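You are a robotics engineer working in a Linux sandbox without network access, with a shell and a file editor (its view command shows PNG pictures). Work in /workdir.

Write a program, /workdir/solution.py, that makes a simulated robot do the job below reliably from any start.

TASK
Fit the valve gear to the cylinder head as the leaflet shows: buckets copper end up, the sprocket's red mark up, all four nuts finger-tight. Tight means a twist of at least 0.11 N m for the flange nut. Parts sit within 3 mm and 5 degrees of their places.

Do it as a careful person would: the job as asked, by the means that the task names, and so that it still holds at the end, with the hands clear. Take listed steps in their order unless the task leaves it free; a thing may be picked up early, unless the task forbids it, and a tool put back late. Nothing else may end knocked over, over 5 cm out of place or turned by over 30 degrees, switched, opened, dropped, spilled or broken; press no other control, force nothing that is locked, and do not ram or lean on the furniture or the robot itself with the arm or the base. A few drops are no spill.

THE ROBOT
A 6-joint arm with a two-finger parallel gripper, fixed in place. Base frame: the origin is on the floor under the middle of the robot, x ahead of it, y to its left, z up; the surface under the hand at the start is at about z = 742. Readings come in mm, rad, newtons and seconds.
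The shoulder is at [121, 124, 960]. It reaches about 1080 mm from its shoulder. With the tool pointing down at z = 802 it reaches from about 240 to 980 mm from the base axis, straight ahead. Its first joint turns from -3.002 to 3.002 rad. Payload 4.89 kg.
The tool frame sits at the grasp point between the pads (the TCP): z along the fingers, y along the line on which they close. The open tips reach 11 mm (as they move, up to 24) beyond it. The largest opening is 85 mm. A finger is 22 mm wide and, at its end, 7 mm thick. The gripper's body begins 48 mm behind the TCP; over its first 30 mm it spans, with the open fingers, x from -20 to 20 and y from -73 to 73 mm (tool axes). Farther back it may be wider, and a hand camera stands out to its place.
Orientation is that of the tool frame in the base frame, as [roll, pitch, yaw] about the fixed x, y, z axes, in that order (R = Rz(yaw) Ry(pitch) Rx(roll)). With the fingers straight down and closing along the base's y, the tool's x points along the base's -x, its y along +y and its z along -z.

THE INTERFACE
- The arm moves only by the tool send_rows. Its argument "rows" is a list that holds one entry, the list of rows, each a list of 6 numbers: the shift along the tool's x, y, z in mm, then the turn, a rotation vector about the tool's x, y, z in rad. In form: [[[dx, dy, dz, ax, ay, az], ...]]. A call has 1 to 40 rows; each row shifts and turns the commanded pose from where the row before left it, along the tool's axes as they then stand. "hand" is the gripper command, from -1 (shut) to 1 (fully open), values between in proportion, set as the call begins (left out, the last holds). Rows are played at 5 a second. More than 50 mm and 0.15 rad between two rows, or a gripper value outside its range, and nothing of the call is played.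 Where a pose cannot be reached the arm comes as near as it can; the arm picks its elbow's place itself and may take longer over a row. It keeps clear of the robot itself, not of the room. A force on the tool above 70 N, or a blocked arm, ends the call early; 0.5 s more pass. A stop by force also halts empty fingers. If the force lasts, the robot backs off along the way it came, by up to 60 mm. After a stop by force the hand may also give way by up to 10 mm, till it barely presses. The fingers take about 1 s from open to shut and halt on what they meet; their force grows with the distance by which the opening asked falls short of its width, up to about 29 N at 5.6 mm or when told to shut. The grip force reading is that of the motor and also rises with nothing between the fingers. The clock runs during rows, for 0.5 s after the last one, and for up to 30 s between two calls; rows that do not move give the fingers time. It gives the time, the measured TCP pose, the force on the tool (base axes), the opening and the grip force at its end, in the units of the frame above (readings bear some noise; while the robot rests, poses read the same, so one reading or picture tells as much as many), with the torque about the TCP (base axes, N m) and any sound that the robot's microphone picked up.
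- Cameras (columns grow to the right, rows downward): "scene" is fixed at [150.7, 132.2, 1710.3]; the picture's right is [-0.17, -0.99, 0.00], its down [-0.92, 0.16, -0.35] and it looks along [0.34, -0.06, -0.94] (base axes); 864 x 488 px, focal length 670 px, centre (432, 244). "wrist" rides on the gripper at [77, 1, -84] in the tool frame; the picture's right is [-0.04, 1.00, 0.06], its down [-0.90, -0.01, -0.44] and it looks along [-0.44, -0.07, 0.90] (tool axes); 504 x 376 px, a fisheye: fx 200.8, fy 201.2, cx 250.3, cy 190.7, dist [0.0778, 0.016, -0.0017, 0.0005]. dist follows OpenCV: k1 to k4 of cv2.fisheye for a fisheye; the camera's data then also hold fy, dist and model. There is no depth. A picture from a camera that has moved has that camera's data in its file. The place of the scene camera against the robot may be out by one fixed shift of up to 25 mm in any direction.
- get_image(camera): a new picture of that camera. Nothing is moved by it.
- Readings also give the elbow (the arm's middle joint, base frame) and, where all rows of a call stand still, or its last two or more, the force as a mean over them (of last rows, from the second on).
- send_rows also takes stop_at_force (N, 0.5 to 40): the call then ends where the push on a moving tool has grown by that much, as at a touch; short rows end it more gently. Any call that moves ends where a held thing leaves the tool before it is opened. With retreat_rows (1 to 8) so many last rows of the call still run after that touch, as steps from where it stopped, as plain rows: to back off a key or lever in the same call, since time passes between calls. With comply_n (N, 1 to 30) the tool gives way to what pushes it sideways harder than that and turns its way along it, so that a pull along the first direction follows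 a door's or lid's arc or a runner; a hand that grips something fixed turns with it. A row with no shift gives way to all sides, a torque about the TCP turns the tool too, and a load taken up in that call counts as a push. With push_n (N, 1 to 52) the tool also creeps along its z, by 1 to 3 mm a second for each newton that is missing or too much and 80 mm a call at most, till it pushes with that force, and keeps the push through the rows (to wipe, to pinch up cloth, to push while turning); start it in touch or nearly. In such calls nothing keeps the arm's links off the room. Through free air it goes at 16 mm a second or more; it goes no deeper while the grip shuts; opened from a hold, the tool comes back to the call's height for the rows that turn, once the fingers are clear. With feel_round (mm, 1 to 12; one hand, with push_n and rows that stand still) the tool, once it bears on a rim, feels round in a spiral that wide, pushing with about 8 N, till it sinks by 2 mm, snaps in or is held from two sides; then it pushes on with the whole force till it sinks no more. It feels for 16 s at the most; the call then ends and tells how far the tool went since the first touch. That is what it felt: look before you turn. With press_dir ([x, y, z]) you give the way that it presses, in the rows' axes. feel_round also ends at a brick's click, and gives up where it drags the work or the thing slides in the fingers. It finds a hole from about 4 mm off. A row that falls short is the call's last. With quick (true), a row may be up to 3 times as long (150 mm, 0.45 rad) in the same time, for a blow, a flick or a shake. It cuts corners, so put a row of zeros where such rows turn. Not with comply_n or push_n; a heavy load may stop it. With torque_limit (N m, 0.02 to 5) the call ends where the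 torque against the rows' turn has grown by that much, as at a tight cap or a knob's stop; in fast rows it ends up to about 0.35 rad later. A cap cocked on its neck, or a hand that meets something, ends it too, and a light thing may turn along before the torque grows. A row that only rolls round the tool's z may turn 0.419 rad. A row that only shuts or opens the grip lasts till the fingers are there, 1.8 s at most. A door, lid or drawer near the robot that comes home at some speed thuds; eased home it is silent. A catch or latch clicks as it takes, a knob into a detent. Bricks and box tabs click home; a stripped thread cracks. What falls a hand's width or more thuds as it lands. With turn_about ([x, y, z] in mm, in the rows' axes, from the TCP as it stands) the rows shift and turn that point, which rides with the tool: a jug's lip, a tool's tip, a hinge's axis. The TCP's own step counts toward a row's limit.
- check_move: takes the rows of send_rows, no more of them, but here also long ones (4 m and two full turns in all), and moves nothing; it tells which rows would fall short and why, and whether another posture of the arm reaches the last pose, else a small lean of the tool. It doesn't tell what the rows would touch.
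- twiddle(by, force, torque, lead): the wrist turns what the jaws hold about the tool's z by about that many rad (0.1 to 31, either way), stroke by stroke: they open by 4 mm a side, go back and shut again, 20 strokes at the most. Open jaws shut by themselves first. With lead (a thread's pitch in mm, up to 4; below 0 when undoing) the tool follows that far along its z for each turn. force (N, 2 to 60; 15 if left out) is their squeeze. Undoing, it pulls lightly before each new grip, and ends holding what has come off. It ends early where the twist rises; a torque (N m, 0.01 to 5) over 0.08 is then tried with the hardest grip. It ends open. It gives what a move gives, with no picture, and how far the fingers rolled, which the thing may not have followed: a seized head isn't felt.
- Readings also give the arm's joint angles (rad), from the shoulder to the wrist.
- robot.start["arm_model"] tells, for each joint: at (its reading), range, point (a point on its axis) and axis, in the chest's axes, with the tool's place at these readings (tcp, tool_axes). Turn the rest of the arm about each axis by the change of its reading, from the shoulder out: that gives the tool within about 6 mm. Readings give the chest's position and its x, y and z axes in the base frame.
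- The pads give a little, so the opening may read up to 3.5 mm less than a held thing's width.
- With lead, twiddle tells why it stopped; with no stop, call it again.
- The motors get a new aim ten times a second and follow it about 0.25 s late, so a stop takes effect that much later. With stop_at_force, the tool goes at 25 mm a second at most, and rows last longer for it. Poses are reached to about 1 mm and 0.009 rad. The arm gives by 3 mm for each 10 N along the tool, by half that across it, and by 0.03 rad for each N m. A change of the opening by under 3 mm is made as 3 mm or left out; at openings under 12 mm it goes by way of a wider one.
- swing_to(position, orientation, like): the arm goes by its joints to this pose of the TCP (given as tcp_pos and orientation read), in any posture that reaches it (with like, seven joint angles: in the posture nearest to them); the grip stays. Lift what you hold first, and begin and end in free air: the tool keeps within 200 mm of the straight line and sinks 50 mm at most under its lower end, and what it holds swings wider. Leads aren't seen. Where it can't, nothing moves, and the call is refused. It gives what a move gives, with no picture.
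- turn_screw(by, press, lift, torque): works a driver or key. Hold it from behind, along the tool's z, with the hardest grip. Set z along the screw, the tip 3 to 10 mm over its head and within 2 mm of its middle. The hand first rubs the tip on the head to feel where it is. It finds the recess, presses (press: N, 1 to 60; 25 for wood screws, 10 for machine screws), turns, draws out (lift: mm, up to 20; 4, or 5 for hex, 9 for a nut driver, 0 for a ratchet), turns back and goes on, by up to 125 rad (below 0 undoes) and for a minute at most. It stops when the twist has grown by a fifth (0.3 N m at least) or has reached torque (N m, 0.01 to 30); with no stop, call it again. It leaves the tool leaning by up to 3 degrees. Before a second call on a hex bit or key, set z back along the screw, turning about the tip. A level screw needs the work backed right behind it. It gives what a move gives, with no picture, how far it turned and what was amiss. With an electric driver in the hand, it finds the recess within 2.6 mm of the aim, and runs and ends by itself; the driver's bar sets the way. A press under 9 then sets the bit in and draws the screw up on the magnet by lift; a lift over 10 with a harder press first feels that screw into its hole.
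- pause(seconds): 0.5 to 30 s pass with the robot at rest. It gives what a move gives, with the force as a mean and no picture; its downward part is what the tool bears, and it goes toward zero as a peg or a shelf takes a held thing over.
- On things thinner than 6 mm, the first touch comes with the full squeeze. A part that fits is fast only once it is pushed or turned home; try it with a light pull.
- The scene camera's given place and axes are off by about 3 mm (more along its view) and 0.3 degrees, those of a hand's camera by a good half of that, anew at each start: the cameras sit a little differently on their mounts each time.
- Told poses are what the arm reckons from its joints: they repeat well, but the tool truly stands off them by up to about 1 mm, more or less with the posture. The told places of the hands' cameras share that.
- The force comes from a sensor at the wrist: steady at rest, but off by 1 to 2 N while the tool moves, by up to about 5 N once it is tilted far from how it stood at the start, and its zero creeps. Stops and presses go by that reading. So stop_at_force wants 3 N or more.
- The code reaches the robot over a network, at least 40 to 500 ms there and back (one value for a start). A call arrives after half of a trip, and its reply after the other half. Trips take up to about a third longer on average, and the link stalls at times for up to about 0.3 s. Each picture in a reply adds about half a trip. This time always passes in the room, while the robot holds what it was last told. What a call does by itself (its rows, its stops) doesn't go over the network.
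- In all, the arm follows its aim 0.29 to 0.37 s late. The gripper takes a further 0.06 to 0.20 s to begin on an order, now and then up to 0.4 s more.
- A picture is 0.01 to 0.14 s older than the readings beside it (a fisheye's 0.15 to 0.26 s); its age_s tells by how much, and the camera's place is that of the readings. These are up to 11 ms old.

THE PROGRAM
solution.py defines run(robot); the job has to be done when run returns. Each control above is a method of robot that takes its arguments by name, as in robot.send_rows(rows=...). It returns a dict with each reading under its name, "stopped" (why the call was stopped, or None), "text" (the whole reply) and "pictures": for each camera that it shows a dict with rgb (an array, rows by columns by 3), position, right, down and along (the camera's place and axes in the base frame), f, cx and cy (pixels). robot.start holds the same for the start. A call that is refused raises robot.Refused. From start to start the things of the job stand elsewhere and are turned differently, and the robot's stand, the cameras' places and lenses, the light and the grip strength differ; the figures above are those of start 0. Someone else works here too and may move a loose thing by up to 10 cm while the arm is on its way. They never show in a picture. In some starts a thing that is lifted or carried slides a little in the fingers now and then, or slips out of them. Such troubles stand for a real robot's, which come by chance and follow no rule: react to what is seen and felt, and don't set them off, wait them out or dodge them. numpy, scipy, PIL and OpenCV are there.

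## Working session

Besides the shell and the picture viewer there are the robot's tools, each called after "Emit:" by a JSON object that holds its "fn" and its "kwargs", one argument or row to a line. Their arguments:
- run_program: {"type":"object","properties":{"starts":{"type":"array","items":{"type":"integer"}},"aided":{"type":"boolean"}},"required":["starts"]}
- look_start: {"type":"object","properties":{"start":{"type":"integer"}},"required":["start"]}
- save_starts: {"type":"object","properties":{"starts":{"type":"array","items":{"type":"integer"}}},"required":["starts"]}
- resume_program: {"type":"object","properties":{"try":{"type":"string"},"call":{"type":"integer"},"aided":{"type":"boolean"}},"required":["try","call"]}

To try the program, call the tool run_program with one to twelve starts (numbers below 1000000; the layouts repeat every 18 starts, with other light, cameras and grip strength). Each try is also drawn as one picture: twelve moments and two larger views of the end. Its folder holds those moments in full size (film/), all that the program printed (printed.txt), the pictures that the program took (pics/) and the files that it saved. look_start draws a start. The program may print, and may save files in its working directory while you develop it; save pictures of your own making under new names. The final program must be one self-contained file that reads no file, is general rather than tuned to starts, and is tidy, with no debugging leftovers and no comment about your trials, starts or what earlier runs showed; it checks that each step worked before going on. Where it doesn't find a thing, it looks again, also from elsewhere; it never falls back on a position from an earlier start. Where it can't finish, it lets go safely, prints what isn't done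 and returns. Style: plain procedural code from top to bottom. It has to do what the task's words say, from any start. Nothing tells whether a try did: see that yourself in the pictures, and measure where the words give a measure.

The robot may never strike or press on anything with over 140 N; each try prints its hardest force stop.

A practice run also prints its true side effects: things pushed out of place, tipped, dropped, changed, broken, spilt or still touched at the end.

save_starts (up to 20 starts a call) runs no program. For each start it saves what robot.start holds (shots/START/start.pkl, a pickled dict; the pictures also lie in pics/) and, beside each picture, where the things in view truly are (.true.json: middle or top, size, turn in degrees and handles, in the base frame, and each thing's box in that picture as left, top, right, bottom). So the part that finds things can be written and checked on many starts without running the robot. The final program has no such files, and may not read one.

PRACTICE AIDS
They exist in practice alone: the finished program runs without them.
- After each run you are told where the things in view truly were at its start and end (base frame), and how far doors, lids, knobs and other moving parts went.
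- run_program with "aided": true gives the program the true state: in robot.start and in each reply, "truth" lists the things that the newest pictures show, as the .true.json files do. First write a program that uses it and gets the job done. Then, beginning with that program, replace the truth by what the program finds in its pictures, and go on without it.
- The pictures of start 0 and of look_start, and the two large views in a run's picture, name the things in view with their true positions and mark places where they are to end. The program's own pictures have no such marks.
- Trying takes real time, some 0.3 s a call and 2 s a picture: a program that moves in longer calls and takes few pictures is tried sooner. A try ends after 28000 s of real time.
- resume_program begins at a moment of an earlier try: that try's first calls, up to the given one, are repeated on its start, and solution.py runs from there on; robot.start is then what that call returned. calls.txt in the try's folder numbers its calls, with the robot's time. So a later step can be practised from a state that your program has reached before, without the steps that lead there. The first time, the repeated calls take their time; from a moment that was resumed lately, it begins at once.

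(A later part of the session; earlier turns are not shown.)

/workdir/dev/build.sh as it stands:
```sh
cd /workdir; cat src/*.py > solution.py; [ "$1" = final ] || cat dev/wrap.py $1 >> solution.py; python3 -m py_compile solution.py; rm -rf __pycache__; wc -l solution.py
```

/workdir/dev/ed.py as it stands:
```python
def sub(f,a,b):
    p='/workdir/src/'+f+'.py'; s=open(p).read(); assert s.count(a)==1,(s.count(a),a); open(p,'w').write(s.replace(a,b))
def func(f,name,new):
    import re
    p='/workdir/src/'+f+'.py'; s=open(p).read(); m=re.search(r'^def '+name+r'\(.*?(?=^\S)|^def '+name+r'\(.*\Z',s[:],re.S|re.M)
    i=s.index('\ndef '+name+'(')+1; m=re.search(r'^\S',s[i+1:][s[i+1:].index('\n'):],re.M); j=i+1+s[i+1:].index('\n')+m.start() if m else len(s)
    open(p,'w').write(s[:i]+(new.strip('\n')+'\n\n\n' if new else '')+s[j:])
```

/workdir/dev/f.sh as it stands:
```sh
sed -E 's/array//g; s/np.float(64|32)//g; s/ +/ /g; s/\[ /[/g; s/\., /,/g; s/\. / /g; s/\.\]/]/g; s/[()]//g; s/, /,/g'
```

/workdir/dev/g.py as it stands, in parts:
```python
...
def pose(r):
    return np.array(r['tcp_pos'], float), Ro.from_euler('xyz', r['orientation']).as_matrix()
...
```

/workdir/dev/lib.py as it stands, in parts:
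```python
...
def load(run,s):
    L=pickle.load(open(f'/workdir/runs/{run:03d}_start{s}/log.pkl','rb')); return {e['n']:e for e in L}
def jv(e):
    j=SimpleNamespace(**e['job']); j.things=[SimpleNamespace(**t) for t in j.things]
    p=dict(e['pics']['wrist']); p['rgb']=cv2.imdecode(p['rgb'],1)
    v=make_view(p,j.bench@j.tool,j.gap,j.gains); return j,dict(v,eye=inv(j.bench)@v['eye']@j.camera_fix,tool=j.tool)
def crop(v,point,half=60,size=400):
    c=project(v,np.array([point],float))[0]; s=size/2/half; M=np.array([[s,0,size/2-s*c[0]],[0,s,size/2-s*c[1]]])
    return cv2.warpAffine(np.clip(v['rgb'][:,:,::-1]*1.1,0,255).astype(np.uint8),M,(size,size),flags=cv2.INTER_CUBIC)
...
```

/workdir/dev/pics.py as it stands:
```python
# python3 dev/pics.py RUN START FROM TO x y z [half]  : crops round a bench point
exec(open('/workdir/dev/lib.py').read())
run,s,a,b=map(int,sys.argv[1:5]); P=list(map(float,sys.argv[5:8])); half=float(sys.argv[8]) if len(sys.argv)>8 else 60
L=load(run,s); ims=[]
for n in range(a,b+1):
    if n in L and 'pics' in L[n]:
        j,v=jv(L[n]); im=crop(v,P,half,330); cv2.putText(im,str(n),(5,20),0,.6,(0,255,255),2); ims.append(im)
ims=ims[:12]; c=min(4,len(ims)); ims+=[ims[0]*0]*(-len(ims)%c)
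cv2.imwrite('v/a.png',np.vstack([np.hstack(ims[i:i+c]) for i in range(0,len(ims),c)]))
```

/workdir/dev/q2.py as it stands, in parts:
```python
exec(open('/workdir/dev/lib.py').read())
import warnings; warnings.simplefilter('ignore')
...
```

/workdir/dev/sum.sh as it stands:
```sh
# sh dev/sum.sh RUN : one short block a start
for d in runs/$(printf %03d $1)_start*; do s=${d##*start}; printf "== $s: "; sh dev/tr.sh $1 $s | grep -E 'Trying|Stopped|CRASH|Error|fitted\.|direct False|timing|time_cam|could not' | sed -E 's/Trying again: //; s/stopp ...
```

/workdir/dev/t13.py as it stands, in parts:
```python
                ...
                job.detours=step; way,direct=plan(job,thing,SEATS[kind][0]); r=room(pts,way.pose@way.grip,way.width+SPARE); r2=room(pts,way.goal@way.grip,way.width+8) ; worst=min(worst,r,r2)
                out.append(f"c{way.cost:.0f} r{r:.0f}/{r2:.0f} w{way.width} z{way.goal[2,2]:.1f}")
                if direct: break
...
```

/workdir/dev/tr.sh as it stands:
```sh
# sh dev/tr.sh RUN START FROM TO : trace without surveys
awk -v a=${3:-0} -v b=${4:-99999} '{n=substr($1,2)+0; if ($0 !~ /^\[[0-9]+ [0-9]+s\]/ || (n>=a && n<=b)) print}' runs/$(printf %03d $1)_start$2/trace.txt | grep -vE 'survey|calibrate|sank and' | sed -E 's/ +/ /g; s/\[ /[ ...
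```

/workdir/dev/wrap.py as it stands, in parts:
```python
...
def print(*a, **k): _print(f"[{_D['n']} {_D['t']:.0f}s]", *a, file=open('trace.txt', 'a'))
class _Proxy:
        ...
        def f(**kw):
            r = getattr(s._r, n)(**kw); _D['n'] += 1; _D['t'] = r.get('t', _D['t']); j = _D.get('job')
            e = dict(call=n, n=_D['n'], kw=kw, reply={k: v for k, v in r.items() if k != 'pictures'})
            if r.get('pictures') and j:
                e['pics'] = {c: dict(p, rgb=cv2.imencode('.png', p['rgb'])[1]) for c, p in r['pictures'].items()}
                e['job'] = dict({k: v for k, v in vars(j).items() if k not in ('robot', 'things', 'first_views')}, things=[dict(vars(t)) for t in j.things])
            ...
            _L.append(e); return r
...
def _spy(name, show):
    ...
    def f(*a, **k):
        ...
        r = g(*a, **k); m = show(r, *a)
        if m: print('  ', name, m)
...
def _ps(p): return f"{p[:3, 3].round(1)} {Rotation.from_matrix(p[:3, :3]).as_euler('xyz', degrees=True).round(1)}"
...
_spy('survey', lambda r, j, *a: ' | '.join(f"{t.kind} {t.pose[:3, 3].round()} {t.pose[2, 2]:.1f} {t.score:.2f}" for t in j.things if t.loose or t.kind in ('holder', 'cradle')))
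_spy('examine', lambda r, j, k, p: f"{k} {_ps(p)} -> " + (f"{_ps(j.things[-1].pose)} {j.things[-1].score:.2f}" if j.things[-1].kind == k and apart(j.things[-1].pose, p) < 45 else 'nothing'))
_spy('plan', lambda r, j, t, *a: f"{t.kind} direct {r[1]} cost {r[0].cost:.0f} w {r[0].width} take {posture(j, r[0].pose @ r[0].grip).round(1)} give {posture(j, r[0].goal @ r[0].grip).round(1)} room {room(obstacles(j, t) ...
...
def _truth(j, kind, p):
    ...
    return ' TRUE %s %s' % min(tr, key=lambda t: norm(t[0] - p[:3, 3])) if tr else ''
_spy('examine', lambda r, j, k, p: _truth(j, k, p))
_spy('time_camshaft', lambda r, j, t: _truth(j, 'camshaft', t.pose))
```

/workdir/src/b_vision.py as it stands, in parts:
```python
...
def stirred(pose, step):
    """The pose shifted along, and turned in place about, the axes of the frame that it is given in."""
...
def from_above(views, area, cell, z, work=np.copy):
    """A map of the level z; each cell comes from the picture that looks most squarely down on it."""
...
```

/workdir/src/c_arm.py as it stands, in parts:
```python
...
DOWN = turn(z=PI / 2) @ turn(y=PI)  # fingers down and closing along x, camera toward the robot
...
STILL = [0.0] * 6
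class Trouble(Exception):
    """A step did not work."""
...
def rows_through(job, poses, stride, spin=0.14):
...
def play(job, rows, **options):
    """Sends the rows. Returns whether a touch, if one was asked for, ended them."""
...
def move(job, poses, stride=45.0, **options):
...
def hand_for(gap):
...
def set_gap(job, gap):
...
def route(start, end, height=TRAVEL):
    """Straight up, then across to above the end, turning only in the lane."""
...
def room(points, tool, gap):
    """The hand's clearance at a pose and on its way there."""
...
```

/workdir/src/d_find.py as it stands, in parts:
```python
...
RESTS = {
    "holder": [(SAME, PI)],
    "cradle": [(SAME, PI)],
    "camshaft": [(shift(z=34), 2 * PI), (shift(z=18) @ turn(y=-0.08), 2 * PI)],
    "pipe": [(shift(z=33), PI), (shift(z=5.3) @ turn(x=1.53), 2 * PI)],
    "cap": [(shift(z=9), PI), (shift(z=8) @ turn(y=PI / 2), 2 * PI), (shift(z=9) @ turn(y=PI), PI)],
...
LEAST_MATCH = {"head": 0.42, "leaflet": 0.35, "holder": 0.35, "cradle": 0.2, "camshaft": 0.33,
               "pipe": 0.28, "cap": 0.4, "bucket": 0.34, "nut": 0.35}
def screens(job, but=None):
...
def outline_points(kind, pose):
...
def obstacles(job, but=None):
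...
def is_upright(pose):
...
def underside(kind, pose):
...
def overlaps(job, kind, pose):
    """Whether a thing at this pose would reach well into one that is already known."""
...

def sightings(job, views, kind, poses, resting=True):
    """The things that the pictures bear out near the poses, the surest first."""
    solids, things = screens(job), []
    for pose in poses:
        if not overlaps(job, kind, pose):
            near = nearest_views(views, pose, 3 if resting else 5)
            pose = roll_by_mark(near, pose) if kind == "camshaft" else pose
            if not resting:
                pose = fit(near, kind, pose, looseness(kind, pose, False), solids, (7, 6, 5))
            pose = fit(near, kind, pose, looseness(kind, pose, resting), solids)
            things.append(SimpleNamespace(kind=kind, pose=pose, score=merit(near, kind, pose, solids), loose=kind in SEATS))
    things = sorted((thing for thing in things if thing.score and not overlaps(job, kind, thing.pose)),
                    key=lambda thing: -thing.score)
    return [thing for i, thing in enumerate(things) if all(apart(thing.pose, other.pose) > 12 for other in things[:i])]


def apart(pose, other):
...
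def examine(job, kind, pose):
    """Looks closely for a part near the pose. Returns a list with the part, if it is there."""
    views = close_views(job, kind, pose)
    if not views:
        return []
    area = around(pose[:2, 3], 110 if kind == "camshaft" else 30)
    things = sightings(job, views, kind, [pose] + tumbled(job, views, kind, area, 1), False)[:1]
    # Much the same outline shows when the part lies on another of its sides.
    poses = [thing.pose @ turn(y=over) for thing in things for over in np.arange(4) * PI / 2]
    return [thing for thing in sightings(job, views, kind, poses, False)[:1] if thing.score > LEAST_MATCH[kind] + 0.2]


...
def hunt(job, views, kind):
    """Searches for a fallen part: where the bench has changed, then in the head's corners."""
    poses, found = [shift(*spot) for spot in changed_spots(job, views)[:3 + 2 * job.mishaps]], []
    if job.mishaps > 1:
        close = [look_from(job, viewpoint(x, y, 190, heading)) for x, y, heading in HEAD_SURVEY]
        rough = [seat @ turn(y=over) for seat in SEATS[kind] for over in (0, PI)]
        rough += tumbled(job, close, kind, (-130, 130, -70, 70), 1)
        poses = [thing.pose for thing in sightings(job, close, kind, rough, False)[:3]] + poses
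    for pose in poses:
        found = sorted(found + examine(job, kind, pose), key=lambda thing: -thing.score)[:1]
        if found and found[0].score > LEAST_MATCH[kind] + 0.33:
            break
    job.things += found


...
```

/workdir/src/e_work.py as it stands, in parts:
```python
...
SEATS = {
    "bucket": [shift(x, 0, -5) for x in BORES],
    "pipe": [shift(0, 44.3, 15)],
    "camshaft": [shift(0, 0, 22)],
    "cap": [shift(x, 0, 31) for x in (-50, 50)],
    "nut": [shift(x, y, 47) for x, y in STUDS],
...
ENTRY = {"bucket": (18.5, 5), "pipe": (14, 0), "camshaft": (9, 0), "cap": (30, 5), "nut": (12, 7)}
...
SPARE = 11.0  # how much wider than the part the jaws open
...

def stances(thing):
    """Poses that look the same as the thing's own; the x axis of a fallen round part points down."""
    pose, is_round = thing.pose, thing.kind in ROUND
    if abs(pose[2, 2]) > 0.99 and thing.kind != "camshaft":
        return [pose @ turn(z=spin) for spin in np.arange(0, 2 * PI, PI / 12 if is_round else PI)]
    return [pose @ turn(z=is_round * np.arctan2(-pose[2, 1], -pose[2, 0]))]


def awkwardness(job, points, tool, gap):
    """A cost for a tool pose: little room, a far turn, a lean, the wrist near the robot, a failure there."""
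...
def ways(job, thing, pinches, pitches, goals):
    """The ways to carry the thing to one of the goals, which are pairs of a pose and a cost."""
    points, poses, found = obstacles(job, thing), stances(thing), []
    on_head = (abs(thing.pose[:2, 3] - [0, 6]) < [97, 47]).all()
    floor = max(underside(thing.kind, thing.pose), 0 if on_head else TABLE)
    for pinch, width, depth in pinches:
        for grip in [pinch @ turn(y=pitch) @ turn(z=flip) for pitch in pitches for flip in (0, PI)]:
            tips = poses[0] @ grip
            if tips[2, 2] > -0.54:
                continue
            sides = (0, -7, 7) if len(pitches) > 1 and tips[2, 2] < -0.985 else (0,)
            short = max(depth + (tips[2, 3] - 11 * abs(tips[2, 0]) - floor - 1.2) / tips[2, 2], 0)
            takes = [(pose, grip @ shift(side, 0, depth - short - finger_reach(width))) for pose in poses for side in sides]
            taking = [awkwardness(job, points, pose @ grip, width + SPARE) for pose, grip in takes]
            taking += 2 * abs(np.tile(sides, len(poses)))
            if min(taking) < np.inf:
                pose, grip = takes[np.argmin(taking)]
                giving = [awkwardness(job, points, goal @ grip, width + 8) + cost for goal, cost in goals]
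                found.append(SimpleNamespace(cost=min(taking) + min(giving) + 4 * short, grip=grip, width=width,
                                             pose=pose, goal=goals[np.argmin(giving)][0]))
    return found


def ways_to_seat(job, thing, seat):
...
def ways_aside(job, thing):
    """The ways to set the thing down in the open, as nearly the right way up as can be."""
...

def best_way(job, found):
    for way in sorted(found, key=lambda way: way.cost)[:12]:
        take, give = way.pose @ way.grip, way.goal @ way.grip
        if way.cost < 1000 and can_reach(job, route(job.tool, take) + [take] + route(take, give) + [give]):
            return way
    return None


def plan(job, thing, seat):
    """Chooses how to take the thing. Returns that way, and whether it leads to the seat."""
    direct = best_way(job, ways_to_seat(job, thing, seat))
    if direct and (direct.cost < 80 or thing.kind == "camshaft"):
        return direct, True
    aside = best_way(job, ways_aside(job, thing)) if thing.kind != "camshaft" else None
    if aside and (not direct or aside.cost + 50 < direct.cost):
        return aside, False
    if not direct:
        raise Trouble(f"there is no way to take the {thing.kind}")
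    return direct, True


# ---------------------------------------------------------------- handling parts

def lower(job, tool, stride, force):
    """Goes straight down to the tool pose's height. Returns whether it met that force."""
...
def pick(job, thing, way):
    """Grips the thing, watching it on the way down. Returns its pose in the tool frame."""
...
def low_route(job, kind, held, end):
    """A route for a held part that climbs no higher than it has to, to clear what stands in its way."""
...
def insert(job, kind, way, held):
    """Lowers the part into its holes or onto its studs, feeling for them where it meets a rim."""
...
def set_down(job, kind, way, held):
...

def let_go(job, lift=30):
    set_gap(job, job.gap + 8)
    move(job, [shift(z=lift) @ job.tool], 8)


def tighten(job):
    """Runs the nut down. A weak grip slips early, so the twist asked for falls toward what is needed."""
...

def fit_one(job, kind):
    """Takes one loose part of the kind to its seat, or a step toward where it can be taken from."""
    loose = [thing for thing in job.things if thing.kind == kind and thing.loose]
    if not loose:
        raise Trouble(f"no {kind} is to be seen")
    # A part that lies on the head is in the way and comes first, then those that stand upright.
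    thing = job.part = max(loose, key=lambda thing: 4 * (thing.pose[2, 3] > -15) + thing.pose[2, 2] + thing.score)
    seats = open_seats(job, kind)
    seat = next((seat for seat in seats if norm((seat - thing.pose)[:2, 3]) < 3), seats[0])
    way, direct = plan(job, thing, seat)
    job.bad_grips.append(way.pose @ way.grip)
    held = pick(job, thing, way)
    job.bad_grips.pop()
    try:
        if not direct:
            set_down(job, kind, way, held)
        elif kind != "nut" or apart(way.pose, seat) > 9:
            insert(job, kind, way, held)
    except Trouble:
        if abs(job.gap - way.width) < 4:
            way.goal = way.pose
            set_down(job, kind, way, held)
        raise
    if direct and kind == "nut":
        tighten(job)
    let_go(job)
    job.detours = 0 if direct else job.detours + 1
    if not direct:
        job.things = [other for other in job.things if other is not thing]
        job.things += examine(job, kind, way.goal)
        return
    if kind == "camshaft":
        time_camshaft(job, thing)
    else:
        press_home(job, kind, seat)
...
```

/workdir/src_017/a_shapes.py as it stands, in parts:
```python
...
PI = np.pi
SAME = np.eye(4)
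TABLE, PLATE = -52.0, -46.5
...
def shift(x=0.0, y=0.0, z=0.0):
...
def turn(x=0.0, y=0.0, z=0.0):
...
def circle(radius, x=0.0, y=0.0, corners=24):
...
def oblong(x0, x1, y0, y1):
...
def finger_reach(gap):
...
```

View /workdir/v/a.png

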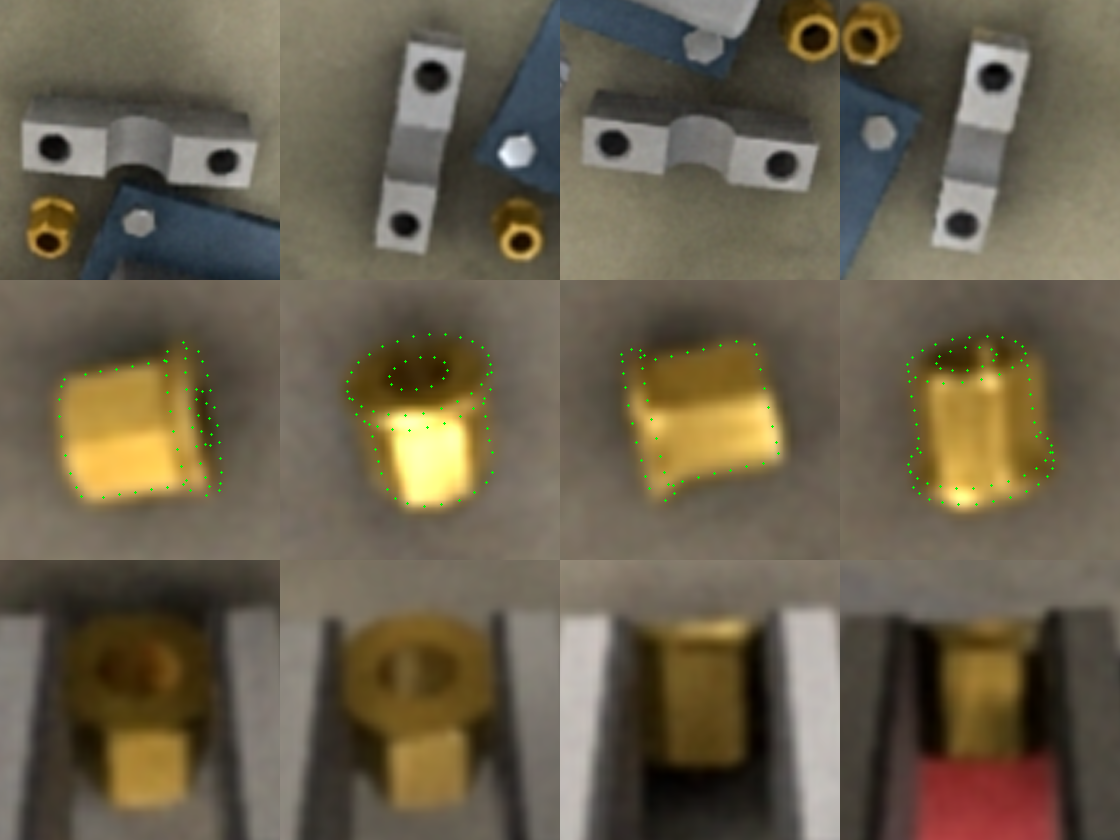

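```bash
cd /workdir && cat > dev/q.py <<'E'
from ed import *
sub('d_find','''    poses = [thing.pose @ turn(y=over) for thing in things for over in np.arange(4) * PI / 2]
    return [thing for thing in sightings(job, views, kind, poses, False)[:1] if thing.score > LEAST_MATCH[kind] + 0.2]
''','''    poses = [thing.pose @ turn(y=over) for thing in things for over in (-PI / 2, PI / 2, PI)]
    things = surest(things + sightings(job, views, kind, poses, False))
    return [thing for thing in things[:1] if thing.score > LEAST_MATCH[kind] + 0.2]
''')
sub('d_find','''    things = sorted((thing for thing in things if thing.score and not overlaps(job, kind, thing.pose)),
                    key=lambda thing: -thing.score)
''','''    things = surest(thing for thing in things if thing.score and not overlaps(job, kind, thing.pose))
''')
sub('d_find','''def sightings(''','''def surest(things):
    return sorted(things, key=lambda thing: -thing.score)


def sightings(''')
sub('d_find','sorted(found + examine(job, kind, pose), key=lambda thing: -thing.score)[:1]','surest(found + examine(job, kind, pose))[:1]')
E
python3 dev/q.py; cat > dev/t17.py <<'E'
# planner on cramped fallen poses: python3 dev/t17.py kind where n
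exec(open('/workdir/dev/lib.py').read())
import warnings; warnings.simplefilter('ignore')
def can_reach(job,poses): return True
kind,where,N=sys.argv[1],sys.argv[2],int(sys.argv[3]); rng=np.random.default_rng(1); from collections import Counter; C=Counter()
c=pickle.load(open('dev/cases/17_105_83.pkl','rb')); T0=time.time()
for k in range(N):
    job,_=jv(c['now'][0]); job.bad_grips=[]; thing=[t for t in job.things if t.kind==kind and t.loose][0]
    for kk in list(SEATS)[:list(SEATS).index(kind)]:
        for t,st in zip([t for t in job.things if t.kind==kk],SEATS[kk]): t.pose=st
    pts=obstacles(job,thing); ri=rng.choice([0,1,1,2]) if kind!='pipe' else 1; S=screens(job,thing); tree=cKDTree(pts[pts[:,2]>-44,:2])
    while True:
        xy=rng.uniform([-92,-36],[92,48]) if where=='head' else rng.uniform([-270,-220],[150,90])
        p=shift(*xy,0 if where=='head' else PLATE if (abs(xy)<[124,61]).all() else TABLE)@turn(z=rng.uniform(0,7))@RESTS[kind][ri][0]
        o=outline_points(kind,p)+[0,0,.7]
        if not any((o@s[:,:3].T<s[:,3]).all(1).any() for s in S) and tree.query(o[:,:2])[0].min()<6: break
    thing.pose=p; out=[]; worst=20; direct=False; job.part=thing
    try:
        for step in range(6):
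            job.detours=step; way,direct=plan(job,thing,SEATS[kind][0]); sp=SPARE*(way.width>0); r=room(pts,way.pose@way.grip,way.width+sp); r2=room(pts,way.goal@way.grip,way.width+sp*8/11) ; worst=min(worst,r,r2)
            out.append(f"c{way.cost:.0f} r{r:.0f}/{r2:.0f} w{way.width} z{way.goal[2,2]:.1f}")
            if direct: break
            thing.pose=way.goal if not(kind=='nut' and is_upright(way.goal) and way.width) else shift(*way.goal[:2,3],-45)
    except Trouble as t: out.append('NO WAY')
    ok=direct and worst>-1.5; C[bool(ok)]+=1
    if not ok: print(kind,ri,p[:3,3].round(),p[:3,2].round(1),' > '.join(out[:2]))
print(kind,where,dict(C),f'{time.time()-T0:.0f}s')
E
(python3 dev/t17.py nut head 24 > /tmp/a0 & (python3 dev/t17.py nut side 14; python3 dev/t17.py bucket side 14) > /tmp/a1; wait); cat /tmp/a0 /tmp/a1 | sh dev/f.sh
```

```text
nut 1 [83 -24 7] [0.9 0.3 -0.2] c698 r-3/20 w14 z-0.2 > c-2 r20/20 w15 z1.0
nut 1 [23 29 7] [-0.4 -0.9 -0.2] c886 r-6/20 w15 z1.0 > c3 r20/7 w13.8 z1.0
nut 2 [71 19 7] [-0 0 -1] c461 r-3/15 w15 z-0.2 > c5 r20/15 w15 z1.0
nut 2 [91 -16 7] [-0 0 -1] c500 r-3/20 w15 z-0.2 > c-3 r15/20 w15 z1.0
nut 1 [-15 20 7] [-1 -0 -0.2] c870 r-6/20 w15 z1.0 > c3 r20/7 w13.8 z1.0
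nut 1 [-69 26 7] [0.3 1 -0.2] c653 r-3/15 w14 z-0.2 > c-3 r20/20 w15 z1.0
nut 2 [87 17 7] [0 -0 -1] c672 r-4/17 w15 z-0.2 > c5 r20/15 w15 z1.0
nut 0 [5 15 7] [0 0 1] c394 r-3/20 w15 z1.0 > c3 r20/7 w13.8 z1.0
nut 1 [-13 22 7] [0.5 0.9 -0.2] c658 r-3/20 w15 z-0.2 > c5 r20/15 w15 z1.0
nut head {False: 9,True: 15} 112s
nut 1 [-179 -120 -45] [-0.8 -0.6 -0.2] c328 r-2/20 w15 z1.0 > c3 r20/7 w13.8 z1.0
nut 1 [111 14 -39] [0.3 0.9 -0.2] c639 r-3/20 w14 z-0.2 > c-2 r20/20 w15 z1.0
nut side {True: 12,False: 2} 61s
bucket side {True: 14} 42s
```

```bash
cd /workdir && cat > dev/q.py <<'E'
from ed import *
sub('e_work','''    on_head = (abs(thing.pose[:2, 3] - [0, 6]) < [97, 47]).all()
    floor = max(underside(thing.kind, thing.pose), 0 if on_head else TABLE)
''','''    floor = max(underside(thing.kind, thing.pose), 0 if on_head(thing.pose) else TABLE)
''')
sub('e_work','''def stances(''','''def on_head(pose, margin=0):
    return (abs(pose[:2, 3] - [0, 6]) + margin < [97, 47]).all()


def stances(''')
sub('e_work','''def best_way(''','''def ways_to_drag(job, thing):
    """The ways to slide a hemmed-in thing toward more room, with the shut fingertips on its top."""
    points, heights = obstacles(job, thing), outline_points(thing.kind, thing.pose)[:, 2]
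    walls, start = cKDTree(points[points[:, 2] > heights.min() + 4, :2]), thing.pose[:2, 3]
    slides = []
    for slide in np.vstack([circle(12), circle(20), circle(28)]):
        space = walls.query(start + np.linspace(0, 1, 8)[:, None] * slide)[0]
        if on_head(shift(*slide) @ thing.pose, 5) == on_head(thing.pose):
            slides.append((6 * max(25 - space[-1], 0) + 30 * max(min(space[0], 9) - space.min(), 0), *slide))
    found = []
    for heading in np.arange(0, 2 * PI, PI / 6):
        for x, y in [(0, 0), *oblong(-7, 7, -3, 3)]:
            tool = shift(*start, heights.max()) @ turn(z=heading) @ DOWN @ shift(x, y, -finger_reach(0))
            taking = awkwardness(job, points, tool, 0) + abs(x)
            found += [SimpleNamespace(cost=cost + taking + awkwardness(job, points, shift(dx, dy) @ tool, 0), width=0,
                                      grip=inv(thing.pose) @ tool, pose=thing.pose, goal=shift(dx, dy) @ thing.pose)
                      for cost, dx, dy in sorted(slides)[:5]]
    return found


def best_way(''')
func('e_work','plan','''
def plan(job, thing, seat):
    """Chooses how to take the thing. Returns that way, and whether it leads to the seat."""
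    best = direct = best_way(job, ways_to_seat(job, thing, seat))
    for other_ways, extra in ((ways_aside, 50), (ways_to_drag, 120)):
        if thing.kind != "camshaft" and (not best or best.cost > extra + 30):
            other = best_way(job, other_ways(job, thing))
            if other and (not best or other.cost + extra < best.cost) and (other.width or not best or is_cramped(job, thing, best)):
                best = other
    if not best:
        raise Trouble(f"there is no way to take the {thing.kind}")
    return best, best is direct
''')
func('e_work','plan','''
def plan(job, thing, seat):
    """Chooses how to take the thing. Returns that way, and whether it leads to the seat."""
    best = direct = best_way(job, ways_to_seat(job, thing, seat))
    if thing.kind != "camshaft" and (not direct or direct.cost > 80):
        aside = best_way(job, ways_aside(job, thing))
        if aside and (not direct or aside.cost + 50 < direct.cost):
            best = aside
        if not best or job.mishaps == 4 or room(obstacles(job, thing), best.pose @ best.grip, best.width + SPARE) < -1:
            best = best_way(job, ways_to_drag(job, thing)) or best
    if not best:
        raise Trouble(f"there is no way to take the {thing.kind}")
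    return best, best is direct
''')
sub('e_work','''def let_go(''','''def transfer(job, thing, way, seat):
    """Takes the part to the seat, or without one to the way's goal. If that fails, puts it back."""
    job.bad_grips.append(way.pose @ way.grip)
    held = pick(job, thing, way)
    job.bad_grips.pop()
    try:
        if seat is None:
            set_down(job, thing.kind, way, held)
        elif thing.kind != "nut" or apart(way.pose, seat) > 9:
            insert(job, thing.kind, way, held)
    except Trouble:
        if abs(job.gap - way.width) < 4:
            way.goal = way.pose
            set_down(job, thing.kind, way, held)
        raise


def drag(job, way):
    tool, slide = way.pose @ way.grip, (way.goal - way.pose)[:3, 3]
    move(job, route(job.tool, tool), hand=-1)
    move(job, [shift(z=15) @ tool], 5, stop_at_force=8)
    if not lower(job, shift(z=-5) @ tool, 1, 3) or job.tool[2, 3] > tool[2, 3] + 5:
        job.bad_grips.append(tool)
        raise Trouble("the fingertips did not come down on the part")
    play(job, [[*(slide @ job.tool[:3, :3] / 16).tolist(), 0, 0, 0]] * 16, push_n=4)


def let_go(''')
s=open('/workdir/src/e_work.py').read(); a=s.index('    job.bad_grips.append(way.pose @ way.grip)\n',s.index('def fit_one')); b=s.index('    job.detours = 0 if')
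open('/workdir/src/e_work.py','w').write(s[:a]+'''    if way.width:
        transfer(job, thing, way, seat if direct else None)
        if direct and kind == "nut":
            tighten(job)
        let_go(job)
    else:
        drag(job, way)
'''+s[b:])
E
python3 dev/q.py; sed -i 's/job.bad_grips=\[\];/job.bad_grips=[]; job.mishaps=0;/' dev/t17.py; sed -i 's/out\[:2\]/out[:4]/' dev/t17.py
(python3 dev/t17.py nut head 24 > /tmp/a0 & (python3 dev/t17.py nut side 14; python3 dev/t17.py bucket head 10; python3 dev/t17.py cap side 10;  python3 dev/t17.py pipe side 10) > /tmp/a1; wait); cat /tmp/a0 /tmp/a1 | sh dev/f.sh
```

```text
nut 1 [23 29 7] [-0.4 -0.9 -0.2] c114 r1/1 w0 z-0.2 > c88 r1/4 w0 z-0.2 > c95 r4/1 w0 z-0.2 > c87 r1/4 w0 z-0.2
nut 1 [-15 20 7] [-1 -0 -0.2] c319 r-1/1 w0 z-0.2 > c117 r1/1 w0 z-0.2 > c109 r1/1 w0 z-0.2 > c108 r1/1 w0 z-0.2
nut head {True: 22,False: 2} 195s
nut 1 [111 14 -39] [0.3 0.9 -0.2] c639 r-3/20 w14 z-0.2 > c-2 r20/20 w15 z1.0 > c3 r20/7 w13.8 z1.0
nut side {True: 13,False: 1} 67s
bucket head {True: 10} 21s
cap side {True: 10} 31s
pipe side {True: 10} 25s
```

```bash
cd /workdir && python3 - <<'E'
s=open('dev/wrap.py').read()
a=s.index("_spy('examine', lambda r, j, k, p: f\"{k}"); b=s.index('\n',a)
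s=s[:a]+'''_spy('examine', lambda r, j, k, p: f"{k} {p[:3, 3].round()} -> " + (f"{_ps(r[0].pose)} {r[0].score:.2f}" if r else 'nothing'))'''+s[b:]
s=s.replace("_spy('examine', lambda r, j, k, p: _truth(j, k, p))","_spy('examine', lambda r, j, k, p: r and _truth(j, k, r[0].pose))")
open('dev/wrap.py','w').write(s)
E
cat > dev/x6.py <<'E'

# practice only: lets parts fall on purpose
_rng = np.random.default_rng(); _insert = insert; _left = {'bucket': 1, 'pipe': 1, 'cap': int(_rng.random() < .6), 'nut': 2, 'camshaft': int(_rng.random() < .5)}
def insert(job, kind, way, held):
    if _left[kind] and apart(way.goal, SAME) < 110:
        _left[kind] -= 1
        over = shift(z=ENTRY[kind][0] - ENTRY[kind][1] + 18) @ way.goal @ inv(held)
        rows = rows_through(job, low_route(job, kind, held, over) + [over], 25)
        play(job, rows[:_rng.integers(max(3, len(rows) // 2 * (kind == 'nut')), len(rows) + 1)] + [STILL])
        if kind != 'camshaft' and job.tool[1, 3] < 60: move(job, [stirred(job.tool, [0, 0, 0, *_rng.uniform(-.2, .2, 2), 0])], 20)
        job.robot.send_rows(rows=[[STILL]], hand=hand_for(job.gap + 25)); set_gap(job, 0)
        raise Trouble(f'TEST DROP {kind} {job.tool[:3, 3].round()}')
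    return _insert(job, kind, way, held)
E
sh dev/build.sh
```

```text
1413 solution.py
```

Emit:
{"fn": "run_program", "kwargs": {
  "starts": [100,101,107,48],
  "aided": true
}}

```text
start 100: the program ran to its end; ended at 1106 s after 476 calls; force stops 0; side effects: none; picture: runs/018_start100/film.png
truly, at the start (base frame, mm): tappet bucket middle [550.0, -77.0, 746.0], turned 127.0 degrees; tappet bucket middle [605.0, -201.0, 746.0], turned -147.0 degrees; tappet bucket middle [691.0, -190.0, 746.0], turned -83.0 degrees; tappet bucket middle [505.0, -196.0, 746.0], turned -28.0 degrees; camshaft middle [447.0, -86.0, 751.0], turned 45.0 degrees; bearing cap middle [364.0, -515.0, 742.0], turned -55.0 degrees; bearing cap middle [251.0, -445.0, 742.0], turned 29.0 degrees; oil pipe middle [486.0, -121.0, 766.0], turned -133.0 degrees; flange nut middle [259.0, -343.0, 740.0], turned -45.0 degrees; flange nut middle [143.0, -481.0, 740.0], turned -144.0 degrees; flange nut middle [346.0, -378.0, 740.0], turned -37.0 degrees; flange nut middle [197.0, -375.0, 740.0], turned -99.0 degrees; valve gear leaflet middle [614.0, -520.0, 865.0], turned -141.0 degrees; scrap tray middle [209.0, -618.0, 748.0], turned -148.0 degrees
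truly, at the end (base frame, mm): tappet bucket middle [470.0, -351.0, 780.0], turned 8.0 degrees; tappet bucket middle [505.0, -314.0, 780.0], turned 103.0 degrees; tappet bucket middle [437.0, -388.0, 780.0], turned 171.0 degrees; camshaft middle [446.0, -378.0, 806.0], turned -133.0 degrees; bearing cap middle [487.0, -333.0, 816.0], turned 47.0 degrees; bearing cap middle [315.0, -394.0, 744.0], turned -43.0 degrees; oil pipe middle [486.0, -400.0, 800.0], turned 47.0 degrees; flange nut middle [259.0, -343.0, 740.0], turned -45.0 degrees; flange nut middle [143.0, -481.0, 740.0], turned -144.0 degrees; flange nut middle [348.0, -371.0, 740.0], turned -41.0 degrees; flange nut middle [197.0, -375.0, 740.0], turned -99.0 degrees; valve gear leaflet middle [617.0, -522.0, 865.0], turned -141.0 degrees; pillar nut middle [745.0, -136.0, 740.0], turned -162.0 degrees

start 101: the program ran to its end; ended at 1961 s after 637 calls; force stops 0; side effects: none; picture: runs/018_start101/film.png
truly, at the start (base frame, mm): tappet bucket middle [439.0, -268.0, 761.0], turned -42.0 degrees; tappet bucket middle [351.0, -309.0, 761.0], turned 3.0 degrees; tappet bucket middle [631.0, -483.0, 761.0], turned 34.0 degrees; tappet bucket middle [540.0, -329.0, 761.0], turned 49.0 degrees; camshaft middle [263.0, -432.0, 767.0], turned -120.0 degrees; bearing cap middle [367.0, -686.0, 757.0], turned -94.0 degrees; bearing cap middle [243.0, -623.0, 757.0], turned -11.0 degrees; oil pipe middle [505.0, -258.0, 781.0], turned -137.0 degrees; flange nut middle [318.0, -569.0, 755.0], turned -12.0 degrees; flange nut middle [382.0, -444.0, 755.0], turned -172.0 degrees; flange nut middle [542.0, -368.0, 755.0], turned -52.0 degrees; flange nut middle [302.0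, -691.0, 755.0], turned 173.0 degrees; filter cover middle [7.0, -736.0, 783.0], turned -100.0 degrees; scrap tray middle [142.0, -752.0, 763.0], turned -177.0 degrees; sealing collar middle [-92.0, -742.0, 752.0], turned -129.0 degrees
truly, at the end (base frame, mm): tappet bucket middle [507.0, -452.0, 795.0], turned -26.0 degrees; camshaft middle [444.0, -511.0, 822.0], turned -138.0 degrees; bearing cap middle [415.0, -536.0, 831.0], turned -137.0 degrees; bearing cap middle [489.0, -469.0, 831.0], turned 44.0 degrees; oil pipe middle [482.0, -535.0, 815.0], turned -138.0 degrees; flange nut middle [399.0, -519.0, 847.0], turned -85.0 degrees; flange nut middle [473.0, -451.0, 847.0], turned 175.0 degrees; flange nut middle [432.0, -554.0, 847.0], turned -32.0 degrees; flange nut middle [505.0, -487.0, 847.0], turned -173.0 degrees; valve gear leaflet middle [578.0, -744.0, 881.0], turned -137.0 degrees; scrap tray middle [142.0, -752.0, 763.0], turned -177.0 degrees

start 107: the program ran to its end; ended at 1354 s after 339 calls; force stops 0; side effects: none; picture: runs/018_start107/film.png
truly, at the start (base frame, mm): tappet bucket middle [522.0, -190.0, 751.0], turned -129.0 degrees; tappet bucket middle [509.0, -299.0, 751.0], turned -109.0 degrees; tappet bucket middle [629.0, -242.0, 751.0], turned -161.0 degrees; tappet bucket middle [653.0, -295.0, 751.0], turned 63.0 degrees; camshaft middle [338.0, -327.0, 772.0], turned -132.0 degrees; bearing cap middle [296.0, -582.0, 747.0], turned 36.0 degrees; bearing cap middle [215.0, -516.0, 747.0], turned -156.0 degrees; oil pipe middle [473.0, -191.0, 771.0], turned -132.0 degrees; flange nut middle [512.0, -523.0, 745.0], turned -37.0 degrees; flange nut middle [222.0, -615.0, 745.0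], turned -96.0 degrees; flange nut middle [443.0, -604.0, 745.0], turned -60.0 degrees; flange nut middle [388.0, -633.0, 745.0], turned -97.0 degrees; large yellow gear middle [579.0, -131.0, 745.0], turned -105.0 degrees; large red gear middle [602.0, -53.0, 745.0], turned -119.0 degrees; chain sprocket middle [730.0, -109.0, 745.0], turned -173.0 degrees; pillar nut middle [734.0, -208.0, 745.0], turned -131.0 degrees
truly, at the end (base frame, mm): tappet bucket middle [394.0, -496.0, 785.0], turned 127.0 degrees; camshaft middle [437.0, -449.0, 812.0], turned -132.0 degrees; bearing cap middle [478.0, -402.0, 821.0], turned 48.0 degrees; bearing cap middle [411.0, -477.0, 821.0], turned -132.0 degrees; oil pipe middle [478.0, -469.0, 805.0], turned 48.0 degrees; flange nut middle [496.0, -419.0, 837.0], turned -26.0 degrees; flange nut middle [429.0, -493.0, 837.0], turned -51.0 degrees; flange nut middle [460.0, -387.0, 837.0], turned -81.0 degrees; flange nut middle [393.0, -461.0, 837.0], turned -72.0 degrees; valve gear leaflet middle [636.0, -616.0, 871.0], turned -137.0 degrees; scrap tray middle [208.0, -716.0, 753.0], turned -113.0 degrees

start 48: the program ran to its end; ended at 1629 s after 446 calls; force stops 0; side effects: none; picture: runs/018_start48/film.png
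truly, at the start (base frame, mm): tappet bucket middle [603.0, -231.0, 749.0], turned -165.0 degrees; tappet bucket middle [211.0, -470.0, 749.0], turned 125.0 degrees; tappet bucket middle [523.0, -273.0, 749.0], turned -145.0 degrees; tappet bucket middle [375.0, -372.0, 749.0], turned -39.0 degrees; camshaft middle [647.0, -355.0, 754.0], turned -145.0 degrees; bearing cap middle [487.0, -502.0, 745.0], turned 113.0 degrees; bearing cap middle [327.0, -769.0, 745.0], turned 101.0 degrees; oil pipe middle [474.0, -214.0, 769.0], turned -139.0 degrees; flange nut middle [326.0, -417.0, 743.0], turned -126.0 degrees; flange nut middle [432.0, -553.0, 743.0], turned 23.0 degrees; flange nut middle [294.0, -528.0, 743.0], turned 133.0 degrees; flange nut middle [373.0, -600.0, 743.0], turned 55.0 degrees; large yellow gear middle [652.0, -160.0, 743.0], turned -167.0 degrees; large blue gear middle [670.0, -6.0, 743.0], turned 164.0 degrees; large red gear middle [697.0, -98.0, 743.0], turned -179.0 degrees; chain sprocket middle [734.0, -173.0, 743.0], turned -171.0 degrees
truly, at the end (base frame, mm): tappet bucket middle [433.0, -441.0, 783.0], turned 96.0 degrees; tappet bucket middle [357.0, -506.0, 783.0], turned 75.0 degrees; tappet bucket middle [471.0, -408.0, 783.0], turned 121.0 degrees; tappet bucket middle [395.0, -474.0, 783.0], turned -128.0 degrees; camshaft middle [406.0, -464.0, 809.0], turned -139.0 degrees; bearing cap middle [377.0, -490.0, 819.0], turned -139.0 degrees; bearing cap middle [452.0, -424.0, 819.0], turned -140.0 degrees; oil pipe middle [444.0, -490.0, 803.0], turned 41.0 degrees; flange nut middle [361.0, -472.0, 835.0], turned -142.0 degrees; flange nut middle [436.0, -406.0, 835.0], turned 40.0 degrees; flange nut middle [392.0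, -508.0, 835.0], turned 30.0 degrees; flange nut middle [468.0, -443.0, 835.0], turned 90.0 degrees; valve gear leaflet middle [640.0, -616.0, 868.0], turned -143.0 degrees; scrap tray middle [101.0, -654.0, 751.0], turned -117.0 degrees
```

```bash
cd /workdir; sh dev/sum.sh 18 1500; sh dev/tr.sh 18 100 200 500 | grep -v held_now | head -60
```

```text
== 100: [160] roll 17.1 0.62 [170] roll 0.2 0.74 [170] true 0 [194] cap is not where it was [237] DROP [302] plan cap 25 w 0 room 5.4 [305] fingertips did not come down on part [358] plan cap 24 w 0 room 4.8 [361] fingertips did not come down on part [414] plan cap 50 w 0 room 0.2 [417] fingertips did not come down on part [470] plan cap 90 w 0 room 4.2 [473] fingertips did not come down on part [475] Stopped: a cap could not be fitted Not fitted: 1 x cap, 4 x nut. 

== 101: [106] DROP [139] plan bucket 21 w 26 room 20.0 [201] DROP [234] plan pipe 152 w 46 room 12.8 [244] jaws do not hold pipe as they should [307] plan pipe 152 w 46 room 12.3 [335] plan pipe 59 w 46 room 20.0 [378] DROP [411] plan pipe 37 w 46 room 20.0 [484] roll 8.7 0.72 [494] roll -0.4 0.73 [494] true 0 [636] roll 0.0 0.72 [636] true 0 [636] fitted. 

== 107: [164] roll -0.9 0.76 [164] true 0 [206] nut is not where it was [338] roll -1.0 0.79 [338] true 0 [338] fitted. 

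== 48: [40] bucket is not where it was [211] roll 9.8 0.81 [221] roll 0.1 0.81 [221] true 1 [244] plan cap 8 w 66 room 7.0 [257] DROP [290] plan cap 31 w 66 room 20.0 [445] roll 0.4 0.83 [445] true 1 [445] fitted. 

[226] examine cap [236 -178 -43] -> [235.7 -178.3 -42.9] [-0.1 0.1 164.5] 1.11
[226] examine TRUE [236 -177.8 -42.5] 0
[227] plan cap direct True cost 17 w 16 take [235.7 -178.3 -19.9 0 0 -0.3] give [50 0 59 0 0 0] room 20.0
[236] pick cap at [235.7 -178.2 -43.2] held [0.17 0.42 23.16] gap 16.0
[237] stop: send_rows stopped in row 13: the held thing left the tool; the commanded pose is F [-0.2, -0.1, 0.1] gap 0.0
[237] Trying again: stopped in row 13: the held thing left the tool; the commanded pose is now the measured one
[287] examine cap [-46 137 -43] -> [-78.6 147.9 -27.1] [-18.1 17.9 -114.7] 0.69
[287] examine TRUE [-49.8 -0.5 31.6] 0
[299] examine nut [72 -77 -45] -> [71.9 -77.2 -44.3] [0.2 1.1 19.4] 0.91
[299] examine TRUE [72.3 -77 -44.4] 0
[302] plan cap direct False cost 25 w 0 take [-81.6 140.9 17 0 0 0] give [-81.6 112.9 17 0 0 0] room 5.4
[305] Trying again: the fingertips did not come down on the part
[355] examine cap [-46 137 -43] -> [-79.1 147.7 -27.3] [18.1 -17.4 65.4] 0.71
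[355] examine TRUE [-49.8 -0.5 31.6] 0
[358] plan cap direct False cost 24 w 0 take [-80 140.2 16.8 0 0 -0.5] give [-80 112.2 16.8 0 0 -0.5] room 4.8
[361] Trying again: the fingertips did not come down on the part
[411] examine cap [-46 138 -43] -> [-79.7 149.3 -27.1] [17.6 -17.7 65.3] 0.70
[411] examine TRUE [-49.8 -0.5 31.6] 0
[414] plan cap direct False cost 50 w 0 take [-78.8 141.7 16.7 0 0 0.5] give [-78.8 113.7 16.7 0 0 0.5] room 0.2
[417] Trying again: the fingertips did not come down on the part
[467] examine cap [-46 139 -43] -> [-78.9 150.3 -27.5] [17.7 -18.4 65] 0.71
[467] examine TRUE [-49.8 -0.5 31.6] 0
[470] plan cap direct False cost 90 w 0 take [-79.8 142.7 16.4 0 0 -0.5] give [-79.8 114.7 16.4 0 0 -0.5] room 4.2
[473] Trying again: the fingertips did not come down on the part
[475] Stopped: a cap could not be fitted Not fitted: 1 x cap, 4 x nut.
[476] END cpu 109
```

```bash
cd /workdir && for r in 017 018; do grep -a survey runs/${r}_start100/trace.txt | head -4 | while read l; do echo "$l" | tr '|' '\n' | grep -E 'cap|^\[' | tr '\n' ' ' | sh dev/f.sh; echo; done; done; sh dev/tr.sh 18 100 170 226 | grep -v held_now; python3 dev/pics.py 18 100 186 290 -60 140 -35 70; python3 - <<'E'
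import sys; sys.path.insert(0,'/workdir/dev')
exec(open('/workdir/dev/lib.py').read())
L=load(18,100); E=[e for e in L.values() if 'pics' in e]
i0=next(i for i,e in enumerate(E) if e['job']['things']); V=[jv(e)[1] for e in E[i0:i0+9]]
A=np.clip(from_above(V,(-300,400,-242,200),.7,TABLE+18)[::-1,:,::-1]*1.1,0,255).astype(np.uint8)
G=[e for e in E if e['n']<=287][-3:]+[e for e in E if e['n']<=194][-1:]
B=np.hstack([crop(jv(e)[1],[-60,140,-35],70,250) for e in G])
cv2.imwrite('/workdir/v/a.png',np.vstack([A[:,:1000],B]))
E
```

```text
[35 62s] survey holder [-205 -145 -52] 1.0 0.82 cap [168 33 -43] 1.0 1.06 cap [192 -98 -43] 1.0 0.95 
[133 305s] survey holder [-205 -145 -52] 1.0 0.82 cap [168 33 -43] 1.0 1.05 cap [192 -98 -43] 1.0 0.97 
[212 484s] survey holder [-205 -145 -52] 1.0 0.82 cap [168 33 -43] 1.0 1.06 cap [192 -98 -43] 1.0 0.97 
[277 620s] survey holder [-205 -145 -52] 1.0 0.82 cap [192 -98 -43] 1.0 1.07 cap [168 33 -43] 1.0 1.05 
[35 62s] survey holder [-205 -145 -52] 1.0 0.81 cap [168 33 -43] 1.0 1.05 cap [192 -98 -43] 1.0 0.97 
[226 542s] survey holder [-205 -145 -52] 1.0 0.81 cap [236 -178 -43] 1.0 1.11 
[299 706s] survey holder [-205 -145 -52] 1.0 0.81 cap [-79 148 -27] 0.9 0.69 
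[355 824s] survey holder [-205 -145 -52] 1.0 0.81 cap [-79 148 -27] 0.9 0.71 
[170] timing [-1.17 -0.21 22.23] 0.2 0.74
[170] time_camshaft TRUE [11.1 -0.2 21.6] 0
[171] plan cap direct True cost 20 w 16 take [167.6 32.8 -20 0 0 -1.8] give [-50 0 59 0 0 0] room 8.5
[180] pick cap at [167.5 32.8 -43.3] held [-0.02 0.15 23.5] gap 16.0
[188] press cap True 0.1
[190] plan cap direct True cost 17 w 16 take [192.3 -98.1 -19.9 0 0 -0.3] give [50 0 59 0 0 0] room 20.0
[194] Trying again: the cap is not where it was
[226] examine cap [236 -178 -43] -> [235.7 -178.3 -42.9] [-0.1 0.1 164.5] 1.11
[226] examine TRUE [236 -177.8 -42.5] 0
```

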